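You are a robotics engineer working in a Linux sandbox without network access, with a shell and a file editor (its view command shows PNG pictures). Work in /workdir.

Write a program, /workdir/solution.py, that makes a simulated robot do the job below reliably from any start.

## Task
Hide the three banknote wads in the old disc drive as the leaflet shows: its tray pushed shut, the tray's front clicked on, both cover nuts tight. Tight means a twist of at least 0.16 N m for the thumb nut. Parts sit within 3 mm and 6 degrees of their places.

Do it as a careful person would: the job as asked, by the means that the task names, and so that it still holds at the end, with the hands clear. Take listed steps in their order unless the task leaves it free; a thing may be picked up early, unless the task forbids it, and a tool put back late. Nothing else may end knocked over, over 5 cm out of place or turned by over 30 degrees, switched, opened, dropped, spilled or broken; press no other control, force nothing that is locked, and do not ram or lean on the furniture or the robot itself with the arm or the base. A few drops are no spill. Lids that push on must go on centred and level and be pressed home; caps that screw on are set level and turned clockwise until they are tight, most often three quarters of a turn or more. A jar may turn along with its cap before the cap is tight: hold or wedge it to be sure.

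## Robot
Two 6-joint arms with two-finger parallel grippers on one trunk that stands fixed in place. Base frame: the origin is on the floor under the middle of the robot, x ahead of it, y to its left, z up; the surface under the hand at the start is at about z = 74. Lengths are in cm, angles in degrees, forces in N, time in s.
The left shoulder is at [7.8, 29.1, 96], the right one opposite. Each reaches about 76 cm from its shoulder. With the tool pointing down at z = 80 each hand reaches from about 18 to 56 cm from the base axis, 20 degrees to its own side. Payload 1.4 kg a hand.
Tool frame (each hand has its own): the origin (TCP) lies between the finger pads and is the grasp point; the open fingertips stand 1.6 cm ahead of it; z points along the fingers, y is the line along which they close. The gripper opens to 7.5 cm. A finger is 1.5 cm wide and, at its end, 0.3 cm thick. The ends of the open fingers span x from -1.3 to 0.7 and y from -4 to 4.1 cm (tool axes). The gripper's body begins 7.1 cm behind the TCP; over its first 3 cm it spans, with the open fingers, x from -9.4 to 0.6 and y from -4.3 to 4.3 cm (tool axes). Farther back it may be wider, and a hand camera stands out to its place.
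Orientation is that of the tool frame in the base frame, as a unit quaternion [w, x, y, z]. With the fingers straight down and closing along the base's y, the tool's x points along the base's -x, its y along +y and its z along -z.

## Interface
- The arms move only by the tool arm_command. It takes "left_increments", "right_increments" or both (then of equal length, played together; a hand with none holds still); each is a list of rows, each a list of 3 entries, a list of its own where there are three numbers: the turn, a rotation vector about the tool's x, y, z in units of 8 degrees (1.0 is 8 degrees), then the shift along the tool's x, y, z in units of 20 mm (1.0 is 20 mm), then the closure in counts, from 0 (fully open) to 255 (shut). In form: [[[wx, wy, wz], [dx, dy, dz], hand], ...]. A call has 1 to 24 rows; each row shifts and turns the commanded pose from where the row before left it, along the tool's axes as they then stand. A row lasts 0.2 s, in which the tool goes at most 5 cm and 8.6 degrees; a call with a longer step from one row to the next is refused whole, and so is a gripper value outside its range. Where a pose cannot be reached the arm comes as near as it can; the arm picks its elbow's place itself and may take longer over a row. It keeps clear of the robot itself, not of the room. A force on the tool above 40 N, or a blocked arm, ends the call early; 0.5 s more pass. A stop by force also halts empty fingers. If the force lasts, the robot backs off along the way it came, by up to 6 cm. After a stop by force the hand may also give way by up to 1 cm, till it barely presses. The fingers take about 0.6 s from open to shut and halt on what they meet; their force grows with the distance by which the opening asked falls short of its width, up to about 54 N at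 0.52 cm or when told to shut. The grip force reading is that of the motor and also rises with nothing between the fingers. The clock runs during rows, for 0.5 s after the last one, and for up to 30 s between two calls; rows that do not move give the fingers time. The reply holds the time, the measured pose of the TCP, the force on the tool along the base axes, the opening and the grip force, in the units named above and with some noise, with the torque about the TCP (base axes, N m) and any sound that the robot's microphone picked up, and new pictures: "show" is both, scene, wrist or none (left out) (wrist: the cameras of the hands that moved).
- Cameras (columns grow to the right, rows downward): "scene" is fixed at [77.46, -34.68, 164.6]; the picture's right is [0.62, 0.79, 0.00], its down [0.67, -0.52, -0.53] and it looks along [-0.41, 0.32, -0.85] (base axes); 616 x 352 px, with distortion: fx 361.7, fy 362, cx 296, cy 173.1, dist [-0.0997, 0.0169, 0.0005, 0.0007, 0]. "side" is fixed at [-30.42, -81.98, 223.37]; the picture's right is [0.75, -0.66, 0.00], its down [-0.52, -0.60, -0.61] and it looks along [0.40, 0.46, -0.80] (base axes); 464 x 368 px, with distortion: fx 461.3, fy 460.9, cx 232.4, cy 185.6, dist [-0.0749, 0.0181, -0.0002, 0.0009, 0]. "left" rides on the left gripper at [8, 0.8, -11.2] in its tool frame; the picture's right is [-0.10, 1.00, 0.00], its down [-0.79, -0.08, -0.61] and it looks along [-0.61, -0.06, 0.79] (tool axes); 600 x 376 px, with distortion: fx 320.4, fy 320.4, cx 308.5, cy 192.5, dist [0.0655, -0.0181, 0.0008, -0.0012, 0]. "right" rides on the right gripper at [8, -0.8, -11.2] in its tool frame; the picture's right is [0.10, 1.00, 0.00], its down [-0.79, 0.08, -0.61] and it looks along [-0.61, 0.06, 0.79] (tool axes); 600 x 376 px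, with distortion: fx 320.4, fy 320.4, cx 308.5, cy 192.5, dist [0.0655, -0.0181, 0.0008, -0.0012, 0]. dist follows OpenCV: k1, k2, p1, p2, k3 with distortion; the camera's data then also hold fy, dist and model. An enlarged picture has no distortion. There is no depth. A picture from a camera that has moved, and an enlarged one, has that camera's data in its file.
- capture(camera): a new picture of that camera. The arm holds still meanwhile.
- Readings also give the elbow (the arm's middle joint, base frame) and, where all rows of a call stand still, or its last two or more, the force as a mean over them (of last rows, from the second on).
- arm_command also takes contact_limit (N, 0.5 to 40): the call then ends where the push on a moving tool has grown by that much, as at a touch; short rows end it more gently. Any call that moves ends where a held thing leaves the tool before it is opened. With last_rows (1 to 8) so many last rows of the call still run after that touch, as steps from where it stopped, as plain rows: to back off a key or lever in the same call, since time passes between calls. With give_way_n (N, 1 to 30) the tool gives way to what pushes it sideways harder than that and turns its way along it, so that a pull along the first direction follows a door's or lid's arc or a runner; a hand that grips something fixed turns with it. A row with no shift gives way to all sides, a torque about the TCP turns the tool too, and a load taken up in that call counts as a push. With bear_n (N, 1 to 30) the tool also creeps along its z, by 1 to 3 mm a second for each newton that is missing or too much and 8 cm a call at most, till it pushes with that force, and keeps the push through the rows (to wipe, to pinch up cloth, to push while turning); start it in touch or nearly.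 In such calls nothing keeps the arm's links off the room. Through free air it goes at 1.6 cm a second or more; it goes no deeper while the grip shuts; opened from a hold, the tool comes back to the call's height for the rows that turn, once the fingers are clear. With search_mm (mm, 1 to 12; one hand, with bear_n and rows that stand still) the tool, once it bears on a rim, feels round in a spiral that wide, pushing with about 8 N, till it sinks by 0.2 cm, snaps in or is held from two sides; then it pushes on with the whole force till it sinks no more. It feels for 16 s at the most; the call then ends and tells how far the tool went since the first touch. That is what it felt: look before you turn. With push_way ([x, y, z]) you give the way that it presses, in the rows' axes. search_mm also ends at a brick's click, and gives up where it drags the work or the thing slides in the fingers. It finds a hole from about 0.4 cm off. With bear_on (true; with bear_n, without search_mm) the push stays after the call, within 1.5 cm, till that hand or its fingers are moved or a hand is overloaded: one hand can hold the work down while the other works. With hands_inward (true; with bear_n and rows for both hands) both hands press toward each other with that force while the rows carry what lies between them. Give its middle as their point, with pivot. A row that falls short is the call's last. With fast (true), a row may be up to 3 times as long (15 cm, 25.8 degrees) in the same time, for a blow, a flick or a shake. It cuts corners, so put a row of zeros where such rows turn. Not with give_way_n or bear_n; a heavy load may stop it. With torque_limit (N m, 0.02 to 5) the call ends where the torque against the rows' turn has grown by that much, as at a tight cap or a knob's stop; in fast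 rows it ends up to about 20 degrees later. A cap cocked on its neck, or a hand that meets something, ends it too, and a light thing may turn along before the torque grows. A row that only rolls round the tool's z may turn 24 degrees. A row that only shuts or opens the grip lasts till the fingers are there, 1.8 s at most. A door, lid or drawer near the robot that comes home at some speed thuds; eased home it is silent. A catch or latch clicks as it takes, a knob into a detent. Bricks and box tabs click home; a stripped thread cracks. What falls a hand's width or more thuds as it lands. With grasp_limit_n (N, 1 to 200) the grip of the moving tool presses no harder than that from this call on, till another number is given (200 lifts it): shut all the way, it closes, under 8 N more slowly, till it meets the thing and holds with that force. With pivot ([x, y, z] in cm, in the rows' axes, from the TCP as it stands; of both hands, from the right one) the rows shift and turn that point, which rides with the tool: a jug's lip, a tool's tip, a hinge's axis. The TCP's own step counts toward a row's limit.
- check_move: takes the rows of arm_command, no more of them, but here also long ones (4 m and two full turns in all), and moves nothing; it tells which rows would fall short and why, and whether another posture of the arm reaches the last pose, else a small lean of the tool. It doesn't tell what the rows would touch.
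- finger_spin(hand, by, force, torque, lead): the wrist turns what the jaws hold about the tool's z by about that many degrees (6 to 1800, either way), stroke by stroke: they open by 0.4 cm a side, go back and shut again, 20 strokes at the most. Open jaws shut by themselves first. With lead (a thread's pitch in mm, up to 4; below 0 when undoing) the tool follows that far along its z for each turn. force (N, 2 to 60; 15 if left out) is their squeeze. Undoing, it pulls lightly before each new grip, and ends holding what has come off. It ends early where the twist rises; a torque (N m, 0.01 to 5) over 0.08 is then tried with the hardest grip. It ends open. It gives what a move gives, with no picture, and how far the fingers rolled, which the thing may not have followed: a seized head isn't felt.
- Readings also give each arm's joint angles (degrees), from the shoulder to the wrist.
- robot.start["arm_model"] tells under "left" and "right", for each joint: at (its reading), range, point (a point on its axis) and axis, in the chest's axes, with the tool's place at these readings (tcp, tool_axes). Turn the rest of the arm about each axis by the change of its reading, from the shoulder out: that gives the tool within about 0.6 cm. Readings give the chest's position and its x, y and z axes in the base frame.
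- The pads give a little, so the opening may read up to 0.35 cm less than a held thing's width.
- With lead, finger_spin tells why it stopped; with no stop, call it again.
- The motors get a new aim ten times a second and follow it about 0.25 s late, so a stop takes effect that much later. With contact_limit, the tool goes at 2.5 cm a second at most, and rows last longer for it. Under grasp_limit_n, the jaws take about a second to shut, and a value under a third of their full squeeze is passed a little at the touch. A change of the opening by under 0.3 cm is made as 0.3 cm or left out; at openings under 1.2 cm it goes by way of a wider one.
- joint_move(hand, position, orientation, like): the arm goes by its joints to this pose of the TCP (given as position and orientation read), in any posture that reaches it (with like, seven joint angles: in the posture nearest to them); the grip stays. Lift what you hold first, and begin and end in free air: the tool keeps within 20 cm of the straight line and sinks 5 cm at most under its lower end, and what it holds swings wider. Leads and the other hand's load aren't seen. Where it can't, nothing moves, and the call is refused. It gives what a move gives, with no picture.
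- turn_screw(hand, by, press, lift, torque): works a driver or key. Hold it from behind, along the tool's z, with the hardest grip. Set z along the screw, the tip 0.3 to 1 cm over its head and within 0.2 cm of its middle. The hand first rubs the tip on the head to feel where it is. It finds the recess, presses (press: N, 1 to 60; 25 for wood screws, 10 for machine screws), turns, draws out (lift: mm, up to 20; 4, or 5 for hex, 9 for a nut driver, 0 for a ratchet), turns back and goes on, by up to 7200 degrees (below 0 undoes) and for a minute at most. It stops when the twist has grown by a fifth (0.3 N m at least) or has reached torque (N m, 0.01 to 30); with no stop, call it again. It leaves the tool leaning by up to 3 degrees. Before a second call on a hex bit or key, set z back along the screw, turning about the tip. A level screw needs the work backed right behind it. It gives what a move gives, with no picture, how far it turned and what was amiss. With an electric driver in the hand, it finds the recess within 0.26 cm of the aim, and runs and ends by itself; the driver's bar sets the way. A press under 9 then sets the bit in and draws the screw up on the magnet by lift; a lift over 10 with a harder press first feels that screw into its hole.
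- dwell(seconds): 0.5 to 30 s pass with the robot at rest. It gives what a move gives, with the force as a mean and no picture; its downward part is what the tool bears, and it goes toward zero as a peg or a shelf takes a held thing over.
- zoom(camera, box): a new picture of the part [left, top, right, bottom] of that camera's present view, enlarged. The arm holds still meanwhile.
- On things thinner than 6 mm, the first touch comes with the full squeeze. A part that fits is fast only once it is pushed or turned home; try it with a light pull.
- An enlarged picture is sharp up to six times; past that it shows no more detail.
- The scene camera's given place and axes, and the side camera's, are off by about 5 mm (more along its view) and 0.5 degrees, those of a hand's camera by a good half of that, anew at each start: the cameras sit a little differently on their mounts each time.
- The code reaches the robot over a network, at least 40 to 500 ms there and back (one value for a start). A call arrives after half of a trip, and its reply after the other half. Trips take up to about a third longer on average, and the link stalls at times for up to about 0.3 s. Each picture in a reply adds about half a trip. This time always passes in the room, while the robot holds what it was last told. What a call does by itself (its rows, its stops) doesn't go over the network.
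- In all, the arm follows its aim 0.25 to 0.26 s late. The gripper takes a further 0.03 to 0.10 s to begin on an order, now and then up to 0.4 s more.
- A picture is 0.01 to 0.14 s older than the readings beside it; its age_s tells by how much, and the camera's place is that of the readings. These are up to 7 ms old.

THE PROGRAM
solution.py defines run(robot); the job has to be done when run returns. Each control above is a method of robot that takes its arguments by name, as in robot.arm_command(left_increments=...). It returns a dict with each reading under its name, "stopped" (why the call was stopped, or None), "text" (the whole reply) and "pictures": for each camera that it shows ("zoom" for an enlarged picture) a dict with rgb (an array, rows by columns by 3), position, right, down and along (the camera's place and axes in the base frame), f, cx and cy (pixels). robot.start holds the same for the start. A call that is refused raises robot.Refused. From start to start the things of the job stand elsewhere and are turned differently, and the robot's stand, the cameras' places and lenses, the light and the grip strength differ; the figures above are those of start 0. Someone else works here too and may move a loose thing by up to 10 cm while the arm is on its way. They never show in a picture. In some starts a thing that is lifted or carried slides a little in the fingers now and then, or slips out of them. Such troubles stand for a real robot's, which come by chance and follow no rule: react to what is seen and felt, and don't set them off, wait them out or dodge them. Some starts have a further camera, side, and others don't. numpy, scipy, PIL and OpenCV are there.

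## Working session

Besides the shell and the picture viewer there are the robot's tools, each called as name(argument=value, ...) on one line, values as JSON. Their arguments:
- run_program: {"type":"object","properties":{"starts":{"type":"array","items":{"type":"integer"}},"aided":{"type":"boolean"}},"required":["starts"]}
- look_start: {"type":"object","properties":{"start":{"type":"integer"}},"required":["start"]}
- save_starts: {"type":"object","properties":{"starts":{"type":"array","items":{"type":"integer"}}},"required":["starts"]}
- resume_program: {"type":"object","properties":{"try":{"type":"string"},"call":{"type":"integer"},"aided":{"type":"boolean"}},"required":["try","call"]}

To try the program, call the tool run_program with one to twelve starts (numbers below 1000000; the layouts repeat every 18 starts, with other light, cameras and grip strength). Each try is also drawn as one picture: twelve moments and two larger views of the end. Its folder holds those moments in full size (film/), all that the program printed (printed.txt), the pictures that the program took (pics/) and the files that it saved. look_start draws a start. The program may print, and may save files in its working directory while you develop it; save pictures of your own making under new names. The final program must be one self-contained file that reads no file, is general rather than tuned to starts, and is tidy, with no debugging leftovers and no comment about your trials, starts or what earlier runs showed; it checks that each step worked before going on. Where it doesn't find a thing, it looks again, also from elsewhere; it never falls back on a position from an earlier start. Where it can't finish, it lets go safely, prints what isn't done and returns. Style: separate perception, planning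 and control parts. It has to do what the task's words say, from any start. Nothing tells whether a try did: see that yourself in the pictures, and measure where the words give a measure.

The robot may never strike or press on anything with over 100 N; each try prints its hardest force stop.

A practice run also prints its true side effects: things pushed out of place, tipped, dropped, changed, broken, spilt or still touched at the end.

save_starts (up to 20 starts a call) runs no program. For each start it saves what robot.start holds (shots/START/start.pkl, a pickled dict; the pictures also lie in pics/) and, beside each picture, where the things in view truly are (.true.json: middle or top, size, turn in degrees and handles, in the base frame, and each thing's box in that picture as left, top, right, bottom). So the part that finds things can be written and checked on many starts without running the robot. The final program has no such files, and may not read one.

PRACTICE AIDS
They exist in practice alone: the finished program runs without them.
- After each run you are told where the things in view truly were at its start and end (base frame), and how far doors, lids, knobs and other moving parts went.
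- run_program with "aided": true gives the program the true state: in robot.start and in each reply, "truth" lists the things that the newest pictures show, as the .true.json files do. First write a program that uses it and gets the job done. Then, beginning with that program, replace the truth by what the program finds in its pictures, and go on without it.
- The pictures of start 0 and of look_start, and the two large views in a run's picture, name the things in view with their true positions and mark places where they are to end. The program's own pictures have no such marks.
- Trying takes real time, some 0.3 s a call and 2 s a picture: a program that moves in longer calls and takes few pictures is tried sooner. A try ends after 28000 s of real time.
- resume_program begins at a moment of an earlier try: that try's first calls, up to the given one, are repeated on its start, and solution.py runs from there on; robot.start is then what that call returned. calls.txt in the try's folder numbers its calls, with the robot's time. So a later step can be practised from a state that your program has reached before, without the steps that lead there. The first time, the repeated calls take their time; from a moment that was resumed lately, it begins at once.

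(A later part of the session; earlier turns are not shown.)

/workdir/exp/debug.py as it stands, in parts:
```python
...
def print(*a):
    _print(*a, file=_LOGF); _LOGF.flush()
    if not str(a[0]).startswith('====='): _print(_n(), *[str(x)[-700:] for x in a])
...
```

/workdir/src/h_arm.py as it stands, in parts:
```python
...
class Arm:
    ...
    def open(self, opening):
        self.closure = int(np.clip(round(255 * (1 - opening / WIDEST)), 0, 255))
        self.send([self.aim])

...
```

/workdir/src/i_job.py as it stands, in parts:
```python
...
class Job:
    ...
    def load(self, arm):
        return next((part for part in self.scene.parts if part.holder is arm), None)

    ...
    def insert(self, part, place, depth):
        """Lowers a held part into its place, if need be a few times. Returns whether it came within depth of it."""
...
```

run_program(starts=[174,175,176,177,178,179,180,181,182,183,184,185])

```text
start 174: the program ran to its end; ended at 1703 s after 847 calls; force stops 0; side effects: none; picture: runs/054_start174/film.png
truly, at the start (base frame, cm): green banknote wad middle [28.7, 23.5, 75.3], turned 134.0 degrees; green banknote wad middle [30.6, 14.5, 75.3], turned -90.0 degrees; dummy circuit card middle [47.3, -40.5, 76.1], turned -90.0 degrees; slim banknote wad middle [32.3, -40.0, 75.8], turned -90.0 degrees; drive cover middle [45.3, 18.1, 76.1], turned -90.0 degrees; tray front middle [29.2, -7.0, 75.6], turned 180.0 degrees; thumb nut middle [29.3, -20.5, 75.5], turned -90.0 degrees; thumb nut middle [29.3, -26.5, 75.5], turned -90.0 degrees; old drive tray middle [43.3, -22.8, 78.0], slid to 12.5 (shut 0.0, open 12.5); blue parts board middle [39.8, -10.0, 74.8], turned -90.0 degrees; old disc drive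 middle [43.3, -7.0, 77.3], turned -90.0 degrees; disc drive leaflet middle [70.6, -10.9, 87.3], turned -86.0 degrees
truly, at the end (base frame, cm): green banknote wad middle [43.3, -4.3, 75.6], turned -91.0 degrees; green banknote wad middle [43.2, -11.4, 75.6], turned -90.0 degrees; dummy circuit card middle [43.3, -7.6, 76.9], turned -90.0 degrees; slim banknote wad middle [43.3, -10.1, 78.1], turned -91.0 degrees; drive cover middle [43.4, -6.9, 79.1], turned -90.0 degrees; tray front middle [43.2, -17.7, 78.3], turned -90.0 degrees; thumb nut middle [38.2, 1.8, 79.9], turned -50.0 degrees; thumb nut middle [48.6, 1.7, 79.9], turned 38.0 degrees; old drive tray middle [43.3, -10.3, 78.0], slid to 0.0 (shut 0.0, open 12.5); blue parts board middle [39.8, -10.0, 74.8], turned -90.0 degrees
truly, parts that move: old drive tray slides from 0 (shut) to 125 (open) mm: 125 at the start, -0 to 125 on the way, 0 at the end
The nut is tight: it withstands 0.39 N m.
The nut is tight: it withstands 0.38 N m.

start 175: the program ran to its end; ended at 1386 s after 894 calls; force stops 0; side effects: none; picture: runs/054_start175/film.png
truly, at the start (base frame, cm): green banknote wad middle [38.7, 35.1, 75.3], turned 30.0 degrees; green banknote wad middle [38.8, 23.1, 75.3], turned -10.0 degrees; dummy circuit card middle [57.3, -30.5, 76.1], turned -90.0 degrees; slim banknote wad middle [42.3, -30.0, 75.8], turned -90.0 degrees; drive cover middle [55.3, 28.2, 76.1], turned -90.0 degrees; tray front middle [39.1, 3.0, 75.6], turned -180.0 degrees; thumb nut middle [39.3, -10.5, 75.5], turned -90.0 degrees; thumb nut middle [37.8, -18.1, 75.5], turned 55.0 degrees; old drive tray middle [53.3, -12.8, 78.0], slid to 12.5 (shut 0.0, open 12.5); blue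 parts board middle [49.8, 0.0, 74.8], turned -90.0 degrees; old disc drive middle [53.3, 3.0, 77.3], turned -90.0 degrees
truly, at the end (base frame, cm): green banknote wad middle [53.4, 5.6, 75.6], turned -90.0 degrees; green banknote wad middle [53.3, -1.3, 75.6], turned -90.0 degrees; dummy circuit card middle [53.3, 2.5, 76.9], turned -90.0 degrees; slim banknote wad middle [53.2, -0.1, 78.1], turned -90.0 degrees; drive cover middle [53.3, 3.3, 79.1], turned -90.0 degrees; tray front middle [53.3, -7.7, 78.3], turned -90.0 degrees; thumb nut middle [48.1, 11.8, 79.9], turned 99.0 degrees; thumb nut middle [58.5, 11.7, 79.9], turned 93.0 degrees
truly, parts that move: old drive tray slides from 0 (shut) to 125 (open) mm: 125 at the start, -0 to 125 on the way, 0 at the end
The nut is tight: it withstands 0.37 N m.
The nut is tight: it withstands 0.40 N m.

start 176: the program ran to its end; ended at 1423 s after 879 calls; force stops 0; side effects: none; picture: runs/054_start176/film.png
truly, at the start (base frame, cm): green banknote wad middle [40.6, 33.5, 75.3], turned -90.0 degrees; green banknote wad middle [41.8, 22.5, 75.3], turned 52.0 degrees; dummy circuit card middle [57.3, -30.5, 76.1], turned -90.0 degrees; slim banknote wad middle [42.3, -30.0, 75.8], turned -90.0 degrees; drive cover middle [55.3, 28.1, 76.1], turned -90.0 degrees; tray front middle [39.8, 4.9, 75.4], turned -7.0 degrees; thumb nut middle [39.3, -10.5, 75.5], turned -90.0 degrees; thumb nut middle [40.4, -18.3, 75.5], turned -76.0 degrees; old disc drive middle [53.3, 3.0, 77.3], turned -90.0 degrees; blue parts board middle [49.8, 0.0, 74.8], turned -90.0 degrees; old drive tray middle [53.3, -12.8, 78.0], slid to 12.5 (shut 0.0, open 12.5)
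truly, at the end (base frame, cm): green banknote wad middle [53.3, 5.6, 75.6], turned -90.0 degrees; green banknote wad middle [53.3, -1.4, 75.6], turned -90.0 degrees; dummy circuit card middle [53.3, 2.4, 76.9], turned -90.0 degrees; slim banknote wad middle [53.2, -0.1, 78.1], turned -90.0 degrees; drive cover middle [53.3, 3.2, 79.1], turned -90.0 degrees; tray front middle [53.2, -7.7, 78.3], turned -90.0 degrees; thumb nut middle [48.1, 11.7, 79.9], turned -114.0 degrees; thumb nut middle [58.5, 11.7, 79.9], turned -34.0 degrees
truly, parts that move: old drive tray slides from 0 (shut) to 125 (open) mm: 125 at the start, -0 to 125 on the way, 0 at the end
The nut is tight: it withstands 0.39 N m.
The nut is tight: it withstands 0.38 N m.

start 177: the program ran to its end; ended at 1534 s after 833 calls; force stops 0; side effects: none; picture: runs/054_start177/film.png
truly, at the start (base frame, cm): green banknote wad middle [34.1, 35.3, 75.3], turned 147.0 degrees; green banknote wad middle [33.6, 23.7, 75.3], turned 17.0 degrees; dummy circuit card middle [52.3, -30.5, 76.1], turned -90.0 degrees; slim banknote wad middle [37.3, -30.0, 75.8], turned -90.0 degrees; drive cover middle [50.3, 28.1, 76.1], turned -90.0 degrees; tray front middle [34.1, 3.0, 75.6], turned -180.0 degrees; thumb nut middle [33.9, -11.6, 75.5], turned 94.0 degrees; thumb nut middle [34.3, -16.5, 75.5], turned -90.0 degrees; old drive tray middle [48.3, -12.8, 78.0], slid to 12.5 (shut 0.0, open 12.5); blue parts board middle [44.8, 0.0, 74.8], turned -90.0 degrees; old disc drive middle [48.3, 3.0, 77.3], turned -90.0 degrees; disc drive leaflet middle [74.3, -2.2, 87.3], turned -81.0 degrees
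truly, at the end (base frame, cm): green banknote wad middle [48.3, 5.6, 75.6], turned -91.0 degrees; green banknote wad middle [48.3, -1.4, 75.6], turned -90.0 degrees; dummy circuit card middle [48.3, 2.4, 76.9], turned -90.0 degrees; slim banknote wad middle [48.3, 0.0, 78.1], turned -89.0 degrees; drive cover middle [48.3, 3.2, 79.1], turned -90.0 degrees; tray front middle [48.3, -7.7, 78.3], turned -90.0 degrees; thumb nut middle [43.1, 11.7, 79.9], turned 75.0 degrees; thumb nut middle [53.5, 11.8, 79.9], turned -53.0 degrees
truly, parts that move: old drive tray slides from 0 (shut) to 125 (open) mm: 125 at the start, -0 to 125 on the way, 0 at the end
Starting over: stopped in row 5 (left hand): the held thing left the tool; the commanded pose is now the measured one
The nut is tight: it withstands 0.37 N m.
The nut is tight: it withstands 0.38 N m.

start 178: the program ran to its end; ended at 1615 s after 954 calls; force stops 0; side effects: none; picture: runs/054_start178/film.png
truly, at the start (base frame, cm): green banknote wad middle [40.6, 28.5, 75.3], turned -90.0 degrees; green banknote wad middle [40.6, 19.5, 75.3], turned -90.0 degrees; dummy circuit card middle [57.3, -35.5, 76.1], turned -90.0 degrees; slim banknote wad middle [42.3, -35.0, 75.8], turned -90.0 degrees; drive cover middle [55.3, 23.1, 76.1], turned -90.0 degrees; tray front middle [39.2, -2.0, 75.6], turned 180.0 degrees; thumb nut middle [39.3, -15.5, 75.5], turned -90.0 degrees; thumb nut middle [39.4, -20.4, 75.5], turned -93.0 degrees; old drive tray middle [53.3, -17.8, 78.0], slid to 12.5 (shut 0.0, open 12.5); blue parts board middle [49.8, -5.0, 74.8], turned -90.0 degrees; old disc drive middle [53.3, -2.0, 77.3], turned -90.0 degrees
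truly, at the end (base frame, cm): green banknote wad middle [53.4, 0.5, 75.6], turned -91.0 degrees; dummy circuit card middle [53.4, -2.7, 76.9], turned -91.0 degrees; slim banknote wad middle [53.4, -5.2, 78.1], turned -91.0 degrees; drive cover middle [53.4, -1.9, 79.1], turned -90.0 degrees; tray front middle [53.3, -12.8, 78.3], turned -91.0 degrees; thumb nut middle [58.6, 6.6, 79.9], turned -5.0 degrees; thumb nut middle [48.2, 6.6, 79.9], turned -63.0 degrees
truly, parts that move: old drive tray slides from 0 (shut) to 125 (open) mm: 125 at the start, 0 to 125 on the way, 0 at the end
The nut is tight: it withstands 0.41 N m.
The nut is tight: it withstands 0.34 N m.

start 179: the program ran to its end; ended at 1781 s after 1079 calls; force stops 0; side effects: none; picture: runs/054_start179/film.png
truly, at the start (base frame, cm): green banknote wad middle [40.6, 23.5, 75.3], turned -90.0 degrees; green banknote wad middle [40.6, 14.5, 75.3], turned -90.0 degrees; dummy circuit card middle [57.3, -40.5, 76.1], turned -90.0 degrees; slim banknote wad middle [42.3, -40.0, 75.8], turned -90.0 degrees; drive cover middle [55.3, 18.1, 76.1], turned -90.0 degrees; tray front middle [39.2, -7.0, 75.6], turned 180.0 degrees; thumb nut middle [39.3, -20.5, 75.5], turned -90.0 degrees; thumb nut middle [37.8, -25.6, 75.5], turned -67.0 degrees; old drive tray middle [53.3, -22.8, 78.0], slid to 12.5 (shut 0.0, open 12.5); blue parts board middle [49.8, -10.0, 74.8], turned -90.0 degrees; old disc drive middle [53.3, -7.0, 77.3], turned -90.0 degrees
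truly, at the end (base frame, cm): green banknote wad middle [53.5, -4.1, 75.6], turned -90.0 degrees; green banknote wad middle [53.6, -11.1, 75.6], turned -90.0 degrees; dummy circuit card middle [53.5, -7.3, 76.9], turned -90.0 degrees; slim banknote wad middle [53.5, -9.8, 78.1], turned -90.0 degrees; drive cover middle [53.5, -6.6, 79.1], turned -90.0 degrees; tray front middle [53.5, -17.5, 78.3], turned -90.0 degrees; thumb nut middle [48.3, 1.9, 79.9], turned -136.0 degrees; thumb nut middle [58.7, 1.9, 79.9], turned -174.0 degrees
truly, parts that move: old drive tray slides from 0 (shut) to 125 (open) mm: 125 at the start, -0 to 125 on the way, 0 at the end
The nut is tight: it withstands 0.36 N m.
The nut is tight: it withstands 0.30 N m.

start 180: the program ran to its end; ended at 1258 s after 721 calls; force stops 0; side effects: none; picture: runs/054_start180/film.png
truly, at the start (base frame, cm): green banknote wad middle [30.6, 33.5, 75.3], turned -90.0 degrees; green banknote wad middle [30.6, 24.5, 75.3], turned -90.0 degrees; dummy circuit card middle [47.3, -30.5, 76.1], turned -90.0 degrees; slim banknote wad middle [32.3, -30.0, 75.8], turned -90.0 degrees; drive cover middle [45.3, 28.1, 76.1], turned -90.0 degrees; tray front middle [28.8, 4.8, 75.4], turned 13.0 degrees; thumb nut middle [29.3, -10.5, 75.5], turned -90.0 degrees; thumb nut middle [30.8, -17.9, 75.5], turned 38.0 degrees; old drive tray middle [43.3, -12.8, 78.0], slid to 12.5 (shut 0.0, open 12.5); blue parts board middle [39.8, 0.0, 74.8], turned -90.0 degrees; old disc drive middle [43.3, 3.0, 77.3], turned -90.0 degrees; disc drive leaflet middle [70.6, 3.2, 87.3], turned -91.0 degrees
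truly, at the end (base frame, cm): green banknote wad middle [43.3, 5.7, 75.6], turned -90.0 degrees; green banknote wad middle [43.2, -1.3, 75.6], turned -90.0 degrees; dummy circuit card middle [43.4, 2.5, 76.9], turned -90.0 degrees; slim banknote wad middle [43.2, 0.0, 78.1], turned -90.0 degrees; drive cover middle [43.3, 3.2, 79.1], turned -90.0 degrees; tray front middle [43.2, -7.7, 78.3], turned -91.0 degrees; thumb nut middle [38.1, 11.8, 79.9], turned -176.0 degrees; thumb nut middle [48.5, 11.7, 79.9], turned 137.0 degrees
truly, parts that move: old drive tray slides from 0 (shut) to 125 (open) mm: 125 at the start, -0 to 125 on the way, 0 at the end
The nut is tight: it withstands 0.37 N m.
The nut is tight: it withstands 0.38 N m.

start 181: the program ran to its end; ended at 1297 s after 803 calls; force stops 0; side effects: none; picture: runs/054_start181/film.png
truly, at the start (base frame, cm): green banknote wad middle [25.6, 23.5, 75.3], turned -90.0 degrees; green banknote wad middle [25.6, 14.5, 75.3], turned -90.0 degrees; dummy circuit card middle [42.3, -40.5, 76.1], turned -90.0 degrees; slim banknote wad middle [27.3, -40.0, 75.8], turned -90.0 degrees; drive cover middle [40.3, 18.1, 76.1], turned -90.0 degrees; tray front middle [22.2, -7.7, 75.4], turned 70.0 degrees; thumb nut middle [24.3, -20.5, 75.5], turned -90.0 degrees; thumb nut middle [24.3, -26.5, 75.5], turned -90.0 degrees; old drive tray middle [38.3, -22.8, 78.0], slid to 12.5 (shut 0.0, open 12.5); old disc drive middle [38.3, -7.0, 77.3], turned -90.0 degrees; blue parts board middle [34.8, -10.0, 74.8], turned -90.0 degrees; disc drive leaflet middle [65.4, 1.6, 87.3], turned -90.0 degrees
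truly, at the end (base frame, cm): green banknote wad middle [38.3, -4.4, 75.6], turned -90.0 degrees; green banknote wad middle [38.3, -11.4, 75.6], turned -90.0 degrees; dummy circuit card middle [38.2, -7.6, 76.9], turned -90.0 degrees; slim banknote wad middle [38.3, -10.1, 78.1], turned -90.0 degrees; drive cover middle [38.3, -6.7, 79.1], turned -90.0 degrees; tray front middle [38.3, -17.7, 78.3], turned -89.0 degrees; thumb nut middle [33.1, 1.7, 79.9], turned -107.0 degrees; thumb nut middle [43.5, 1.7, 79.9], turned 76.0 degrees; old drive tray middle [38.3, -10.3, 78.0], slid to 0.0 (shut 0.0, open 12.5); blue parts board middle [34.8, -10.0, 74.8], turned -90.0 degrees
truly, parts that move: old drive tray slides from 0 (shut) to 125 (open) mm: 125 at the start, -0 to 125 on the way, 0 at the end
The nut is tight: it withstands 0.36 N m.
The nut is tight: it withstands 0.42 N m.

start 182: the program ran to its end; ended at 1589 s after 1058 calls; force stops 0; side effects: none; picture: runs/054_start182/film.png
truly, at the start (base frame, cm): green banknote wad middle [36.3, 25.0, 75.3], turned -73.0 degrees; green banknote wad middle [34.2, 15.5, 75.3], turned 95.0 degrees; dummy circuit card middle [52.3, -40.5, 76.1], turned -90.0 degrees; slim banknote wad middle [37.3, -40.0, 75.8], turned -90.0 degrees; drive cover middle [50.3, 18.1, 76.1], turned -90.0 degrees; tray front middle [34.2, -7.0, 75.6], turned -180.0 degrees; thumb nut middle [34.3, -20.5, 75.5], turned -90.0 degrees; thumb nut middle [34.3, -26.5, 75.5], turned -90.0 degrees; old drive tray middle [48.3, -22.8, 78.0], slid to 12.5 (shut 0.0, open 12.5); blue parts board middle [44.8, -10.0, 74.8], turned -90.0 degrees; old disc drive middle [48.3, -7.0, 77.3], turned -90.0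 degrees; disc drive leaflet middle [71.8, -13.1, 87.3], turned -91.0 degrees
truly, at the end (base frame, cm): green banknote wad middle [48.3, -4.4, 75.6], turned -90.0 degrees; green banknote wad middle [48.3, -11.4, 75.6], turned -90.0 degrees; dummy circuit card middle [48.3, -7.6, 76.9], turned -90.0 degrees; slim banknote wad middle [48.3, -10.1, 78.1], turned -90.0 degrees; drive cover middle [48.4, -6.9, 79.1], turned -90.0 degrees; tray front middle [48.3, -17.7, 78.3], turned -90.0 degrees; thumb nut middle [43.2, 1.7, 79.9], turned -49.0 degrees; thumb nut middle [53.6, 1.7, 79.9], turned 68.0 degrees; old drive tray middle [48.3, -10.3, 78.0], slid to 0.0 (shut 0.0, open 12.5)
truly, parts that move: old drive tray slides from 0 (shut) to 125 (open) mm: 125 at the start, -0 to 125 on the way, 0 at the end
The nut is tight: it withstands 0.37 N m.
The nut is tight: it withstands 0.37 N m.

start 183: the program ran to its end; ended at 1432 s after 796 calls; force stops 0; side effects: none; picture: runs/054_start183/film.png
truly, at the start (base frame, cm): green banknote wad middle [36.4, 35.1, 75.3], turned -104.0 degrees; green banknote wad middle [37.0, 24.3, 75.3], turned 171.0 degrees; dummy circuit card middle [52.3, -30.5, 76.1], turned -90.0 degrees; slim banknote wad middle [37.3, -30.0, 75.8], turned -90.0 degrees; drive cover middle [50.3, 28.1, 76.1], turned -90.0 degrees; tray front middle [34.1, 3.0, 75.6], turned -180.0 degrees; thumb nut middle [34.3, -10.5, 75.5], turned -90.0 degrees; thumb nut middle [35.0, -17.3, 75.5], turned 96.0 degrees; old drive tray middle [48.3, -12.8, 78.0], slid to 12.5 (shut 0.0, open 12.5); blue parts board middle [44.8, 0.0, 74.8], turned -90.0 degrees; old disc drive middle [48.3, 3.0, 77.3], turned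 -90.0 degrees; disc drive leaflet middle [75.1, 8.2, 87.3], turned -85.0 degrees
truly, at the end (base frame, cm): green banknote wad middle [48.3, 5.7, 75.6], turned -90.0 degrees; green banknote wad middle [48.3, -1.3, 75.6], turned -90.0 degrees; dummy circuit card middle [48.3, 2.4, 76.9], turned -90.0 degrees; slim banknote wad middle [48.3, -0.1, 78.1], turned -90.0 degrees; drive cover middle [48.3, 3.2, 79.1], turned -90.0 degrees; tray front middle [48.3, -7.7, 78.3], turned -90.0 degrees; thumb nut middle [43.2, 11.7, 79.9], turned -47.0 degrees; thumb nut middle [53.6, 11.7, 79.9], turned 158.0 degrees
truly, parts that move: old drive tray slides from 0 (shut) to 125 (open) mm: 125 at the start, -0 to 125 on the way, 0 at the end
Starting over: stopped in row 6 (left hand): the held thing left the tool; the commanded pose is now the measured one
The nut is tight: it withstands 0.38 N m.
The nut is tight: it withstands 0.37 N m.

start 184: the program ran to its end; ended at 1373 s after 859 calls; force stops 0; side effects: none; picture: runs/054_start184/film.png
truly, at the start (base frame, cm): green banknote wad middle [40.6, 38.5, 75.3], turned -90.0 degrees; green banknote wad middle [40.0, 31.1, 75.3], turned 83.0 degrees; dummy circuit card middle [57.3, -25.5, 76.1], turned -90.0 degrees; slim banknote wad middle [42.3, -25.0, 75.8], turned -90.0 degrees; drive cover middle [55.3, 33.1, 76.1], turned -90.0 degrees; tray front middle [39.2, 8.0, 75.6], turned 180.0 degrees; thumb nut middle [38.3, -4.0, 75.5], turned 31.0 degrees; thumb nut middle [37.6, -10.7, 75.5], turned -14.0 degrees; old drive tray middle [53.3, -7.8, 78.0], slid to 12.5 (shut 0.0, open 12.5); old disc drive middle [53.3, 8.0, 77.3], turned -90.0 degrees; blue parts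 board middle [49.8, 5.0, 74.8], turned -90.0 degrees
truly, at the end (base frame, cm): green banknote wad middle [53.2, 10.7, 75.6], turned -90.0 degrees; dummy circuit card middle [53.3, 7.5, 76.9], turned -90.0 degrees; slim banknote wad middle [53.3, 5.0, 78.1], turned -90.0 degrees; drive cover middle [53.3, 8.3, 79.1], turned -90.0 degrees; tray front middle [53.2, -2.6, 78.3], turned -90.0 degrees; thumb nut middle [48.1, 16.8, 79.9], turned 7.0 degrees; thumb nut middle [58.5, 16.8, 79.9], turned 54.0 degrees
truly, parts that move: old drive tray slides from 0 (shut) to 125 (open) mm: 125 at the start, -0 to 125 on the way, 0 at the end
The nut is tight: it withstands 0.37 N m.
The nut is tight: it withstands 0.34 N m.

start 185: the program ran to its end; ended at 1712 s after 1088 calls; force stops 0; side effects: none; picture: runs/054_start185/film.png
truly, at the start (base frame, cm): green banknote wad middle [40.3, 25.4, 75.3], turned -81.0 degrees; green banknote wad middle [41.5, 12.6, 75.3], turned 144.0 degrees; dummy circuit card middle [57.3, -40.5, 76.1], turned -90.0 degrees; slim banknote wad middle [42.3, -40.0, 75.8], turned -90.0 degrees; drive cover middle [55.3, 18.1, 76.1], turned -90.0 degrees; tray front middle [39.2, -7.0, 75.6], turned 180.0 degrees; thumb nut middle [41.0, -22.5, 75.5], turned 96.0 degrees; thumb nut middle [39.3, -26.5, 75.5], turned -90.0 degrees; old drive tray middle [53.3, -22.8, 78.0], slid to 12.5 (shut 0.0, open 12.5); blue parts board middle [49.8, -10.0, 74.8], turned -90.0 degrees; old disc drive middle [53.3, -7.0, 77.3], turned -90.0 degrees
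truly, at the end (base frame, cm): green banknote wad middle [53.4, -4.4, 75.6], turned -91.0 degrees; dummy circuit card middle [53.4, -7.6, 76.9], turned -91.0 degrees; drive cover middle [53.4, -7.0, 79.1], turned -90.0 degrees; tray front middle [53.3, -17.7, 78.3], turned -90.0 degrees; thumb nut middle [48.2, 1.7, 79.9], turned 47.0 degrees; thumb nut middle [58.6, 1.6, 79.9], turned -147.0 degrees
truly, parts that move: old drive tray slides from 0 (shut) to 125 (open) mm: 125 at the start, -0 to 125 on the way, 0 at the end
The nut is tight: it withstands 0.37 N m.
The nut is tight: it withstands 0.38 N m.
```

```bash
cd /workdir; cmp solution.py old/solution_ctx19c_plain.py && echo same; cat v/m.py; ls runs/054_start185 runs/054_start185/film; ls runs/054_start185/pics | wc -l; ls runs/054_start185/pics | head -8; head -5 runs/054_start185/calls.txt | cut -c1-200; grep -n -i "left the tool\|snap" runs/054_start177/calls.txt runs/054_start183/calls.txt | cut -c1-220
```

```text
same
import sys, cv2, numpy as np
d=sys.argv[1]; ims=[]
for n in sys.argv[2:]:
    im=cv2.imread(f"{d}/pics/{n}.png"); im=cv2.resize(im,(600,376)); cv2.putText(im,n,(5,20),0,0.6,(0,0,255),2); ims.append(im)
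while len(ims)%3: ims.append(np.zeros_like(ims[0]))
cv2.imwrite("v/a.png",np.vstack([np.hstack(ims[i:i+3]) for i in range(0,len(ims),3)]))
runs/054_start185:
calls.txt
film
film.png
pics
printed.txt
solution.py

runs/054_start185/film:
00_0s.png
01_77s.png
02_113s.png
03_185s.png
04_294s.png
05_404s.png
06_615s.png
07_800s.png
08_990s.png
09_1223s.png
10_1434s.png
11_1712s.png
336
000_left.json
000_left.png
000_right.json
000_right.png
000_scene.json
000_scene.png
000_side.json
000_side.png
1 0.1 s capture
2 7.0 s arm_command
3 7.9 s arm_command
4 10.1 s arm_command
5 10.9 s arm_command
```

View /workdir/runs/054_start185/film.png

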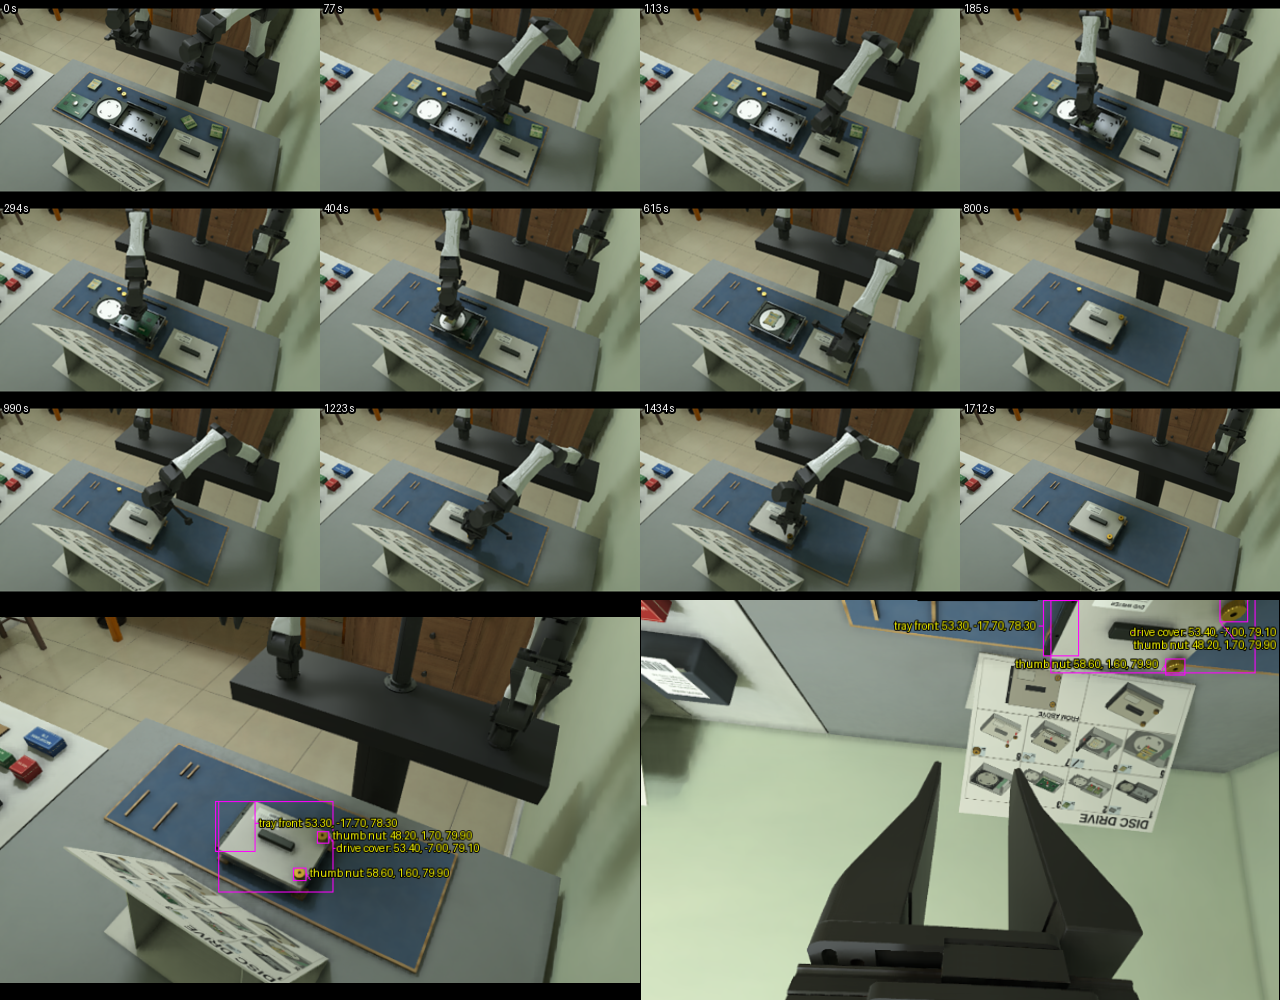

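```bash
cd /workdir && cat > v/q5.py <<'E'
import sys,glob,json,cv2,numpy as np,os
def pics(d):
    out=[]
    for f in sorted(glob.glob(d+'/pics/*_left.json')+glob.glob(d+'/pics/*_right.json'),key=lambda f:int(os.path.basename(f).split('_')[0])):
        out.append((f[:-5]+'.png',json.load(open(f))))
    return out
def px(c,p):
    v=np.array(p)-c['position'];z=v@c['along']
    return np.array([c['cx']+c['f']*(v@c['right'])/z,c['cy']+c['f']*(v@c['down'])/z]),z
if __name__=='__main__':
    ims=[]
    for s,(x,y) in {178:(53.3,-2),184:(53.3,8),185:(53.3,-7)}.items():
        P=pics(f'runs/054_start{s}');row=[]
        for f,c in P:
            q,z=px(c,(x,y-1,76))
            if 0<z<22 and 120<q[0]<480 and 20<q[1]<260: row.append(f)
        print(s,[os.path.basename(f)[:-4] for f in row[:60]])
E
python3 v/q5.py
```

```text
178 ['061_right', '064_right', '069_right', '083_right', '107_left', '110_left', '114_left', '130_left', '150_right', '154_right', '159_right', '161_right', '179_right', '225_right', '242_right', '246_right', '249_right', '257_right', '259_right', '275_right', '327_right', '329_right', '333_right', '335_right', '337_right', '343_right', '346_right', '368_right', '386_left', '390_left', '394_left', '398_left', '409_left', '424_left', '557_left', '560_left', '566_left', '573_left', '579_left', '587_left', '594_left', '601_left', '607_left', '614_left', '620_left', '627_left', '634_left', '641_left', '650_left', '656_left', '662_left', '726_left']
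184 ['032_left', '035_left', '039_left', '052_left', '058_left', '077_left', '096_left', '100_left', '102_left', '115_left', '133_right', '137_right', '141_right', '143_right', '150_right', '171_right', '235_right', '239_right', '242_right', '254_right', '256_right', '270_right', '357_right', '376_right', '395_left', '399_left', '404_left', '407_left', '415_left', '433_left', '691_left', '692_left']
185 ['102_right', '105_right', '107_right', '110_right', '122_right', '136_right', '140_right', '157_right', '179_left', '181_left', '183_left', '197_left', '215_right', '219_right', '222_right', '224_right', '227_right', '237_right', '258_right', '321_right', '324_right', '328_right', '337_right', '395_right', '445_right', '448_right', '470_right', '523_right', '525_right', '527_right', '531_right', '533_right', '544_right', '553_right', '554_right', '564_right', '585_right', '645_left', '687_left', '703_left', '718_left', '733_left', '752_left', '760_left', '777_left']
```

```bash
cd /workdir && cat > v/q6.py <<'E'
import sys;sys.path.insert(0,'v')
from q5 import *
ims=[]
for s,ns in {178:('083_right','130_left','275_right'),184:('058_left','115_left','270_right'),185:('157_right','197_left','337_right')}.items():
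    for n in ns:
        im=cv2.imread(f'runs/054_start{s}/pics/{n}.png');im=(255*(im/255)**.75).astype(np.uint8)[:300]
        cv2.putText(im,f'{s} {n}',(5,20),0,0.6,(0,0,255),2);ims.append(im)
cv2.imwrite('v/a.png',np.vstack([np.hstack(ims[i:i+3]) for i in range(0,9,3)]))
C={174:(43.3,-7),175:(53.3,3),176:(53.3,3),177:(48.3,3),178:(53.3,-2),179:(53.5,-6.8),180:(43.3,3),181:(38.3,-7),182:(48.3,-7),183:(48.3,3),184:(53.3,8),185:(53.3,-7)}
ims=[]
for s,(x,y) in C.items():
    P=pics(f'runs/054_start{s}')
    for a in (-5.2,5.2):
        f,q=[(f,q) for f,c in P for q,z in [px(c,(x+a,y+8.7,80))] if 0<z<17 and 250<q[0]<370 and 100<q[1]<300][-1]
        im=np.pad((255*(cv2.imread(f)/255)**.7).astype(np.uint8),((80,80),(80,80),(0,0)));u,v=q.astype(int)
        im=cv2.resize(im[v+10:v+150,u+10:u+150],(220,220),interpolation=cv2.INTER_CUBIC);cv2.putText(im,f'{s} {os.path.basename(f)[:-4]}',(3,14),0,.45,(0,0,255),1);ims.append(im)
cv2.imwrite('v/b.png',np.vstack([np.hstack(ims[i:i+8]) for i in range(0,24,8)]))
E
python3 v/q6.py
```

```text
(no output)
```

View /workdir/v/a.png

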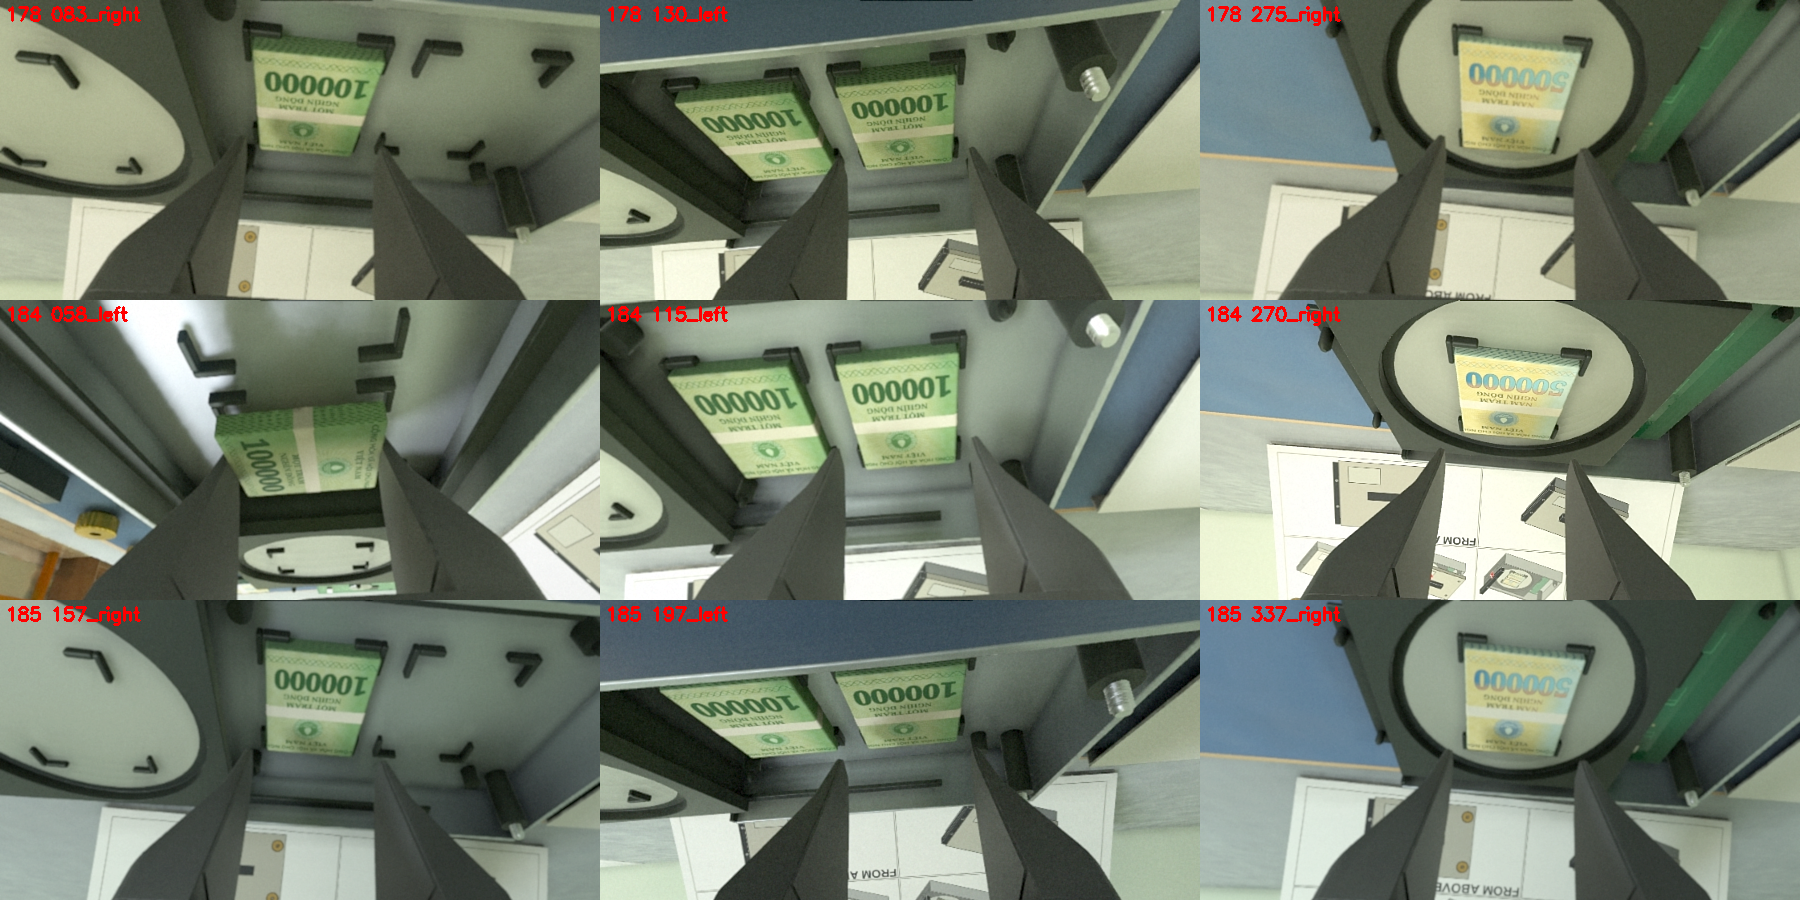

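View /workdir/v/b.png

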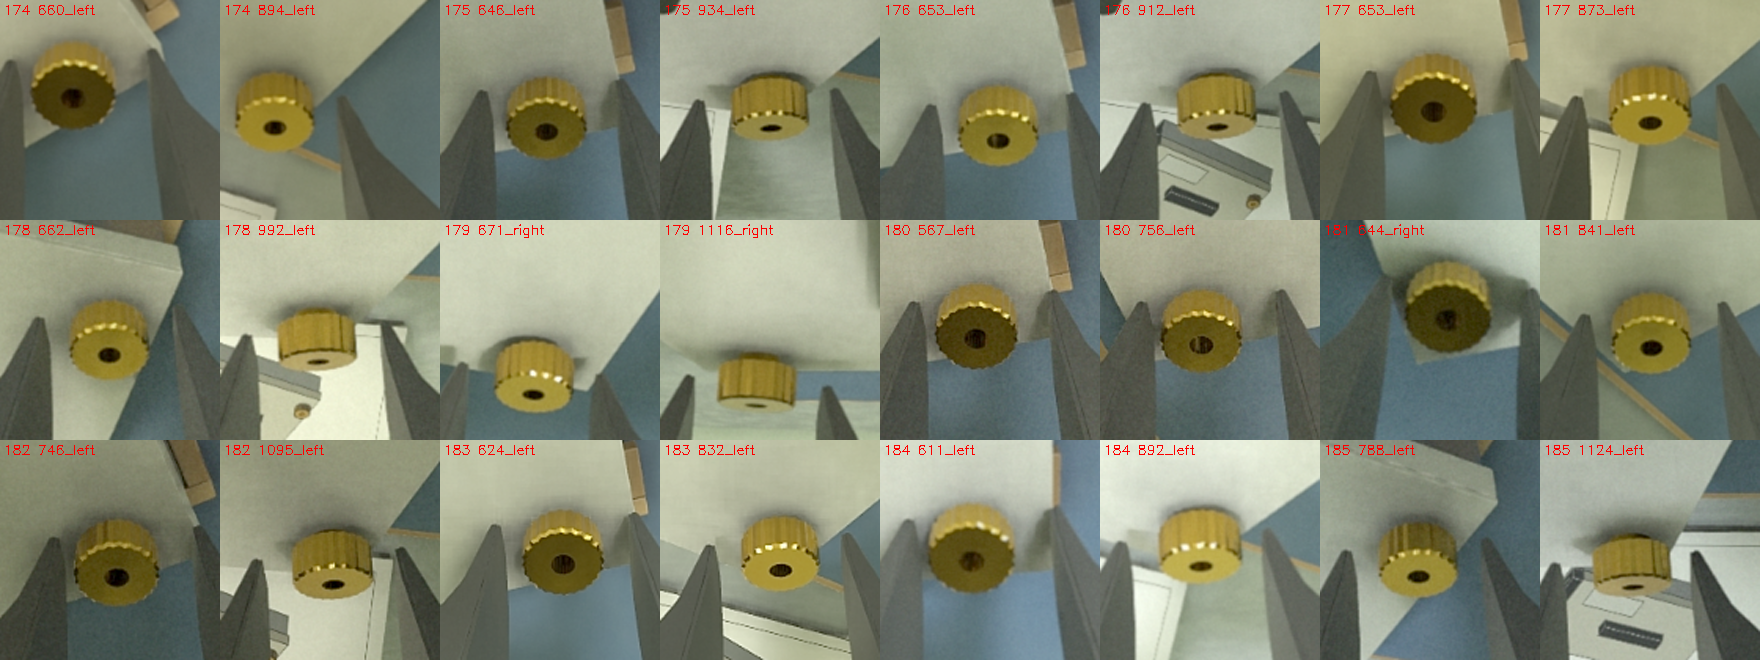

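```bash
cd /workdir && cmp solution.py runs/054_start185/solution.py && echo "solution.py is the file that was tried"
```

```text
solution.py is the file that was tried
```

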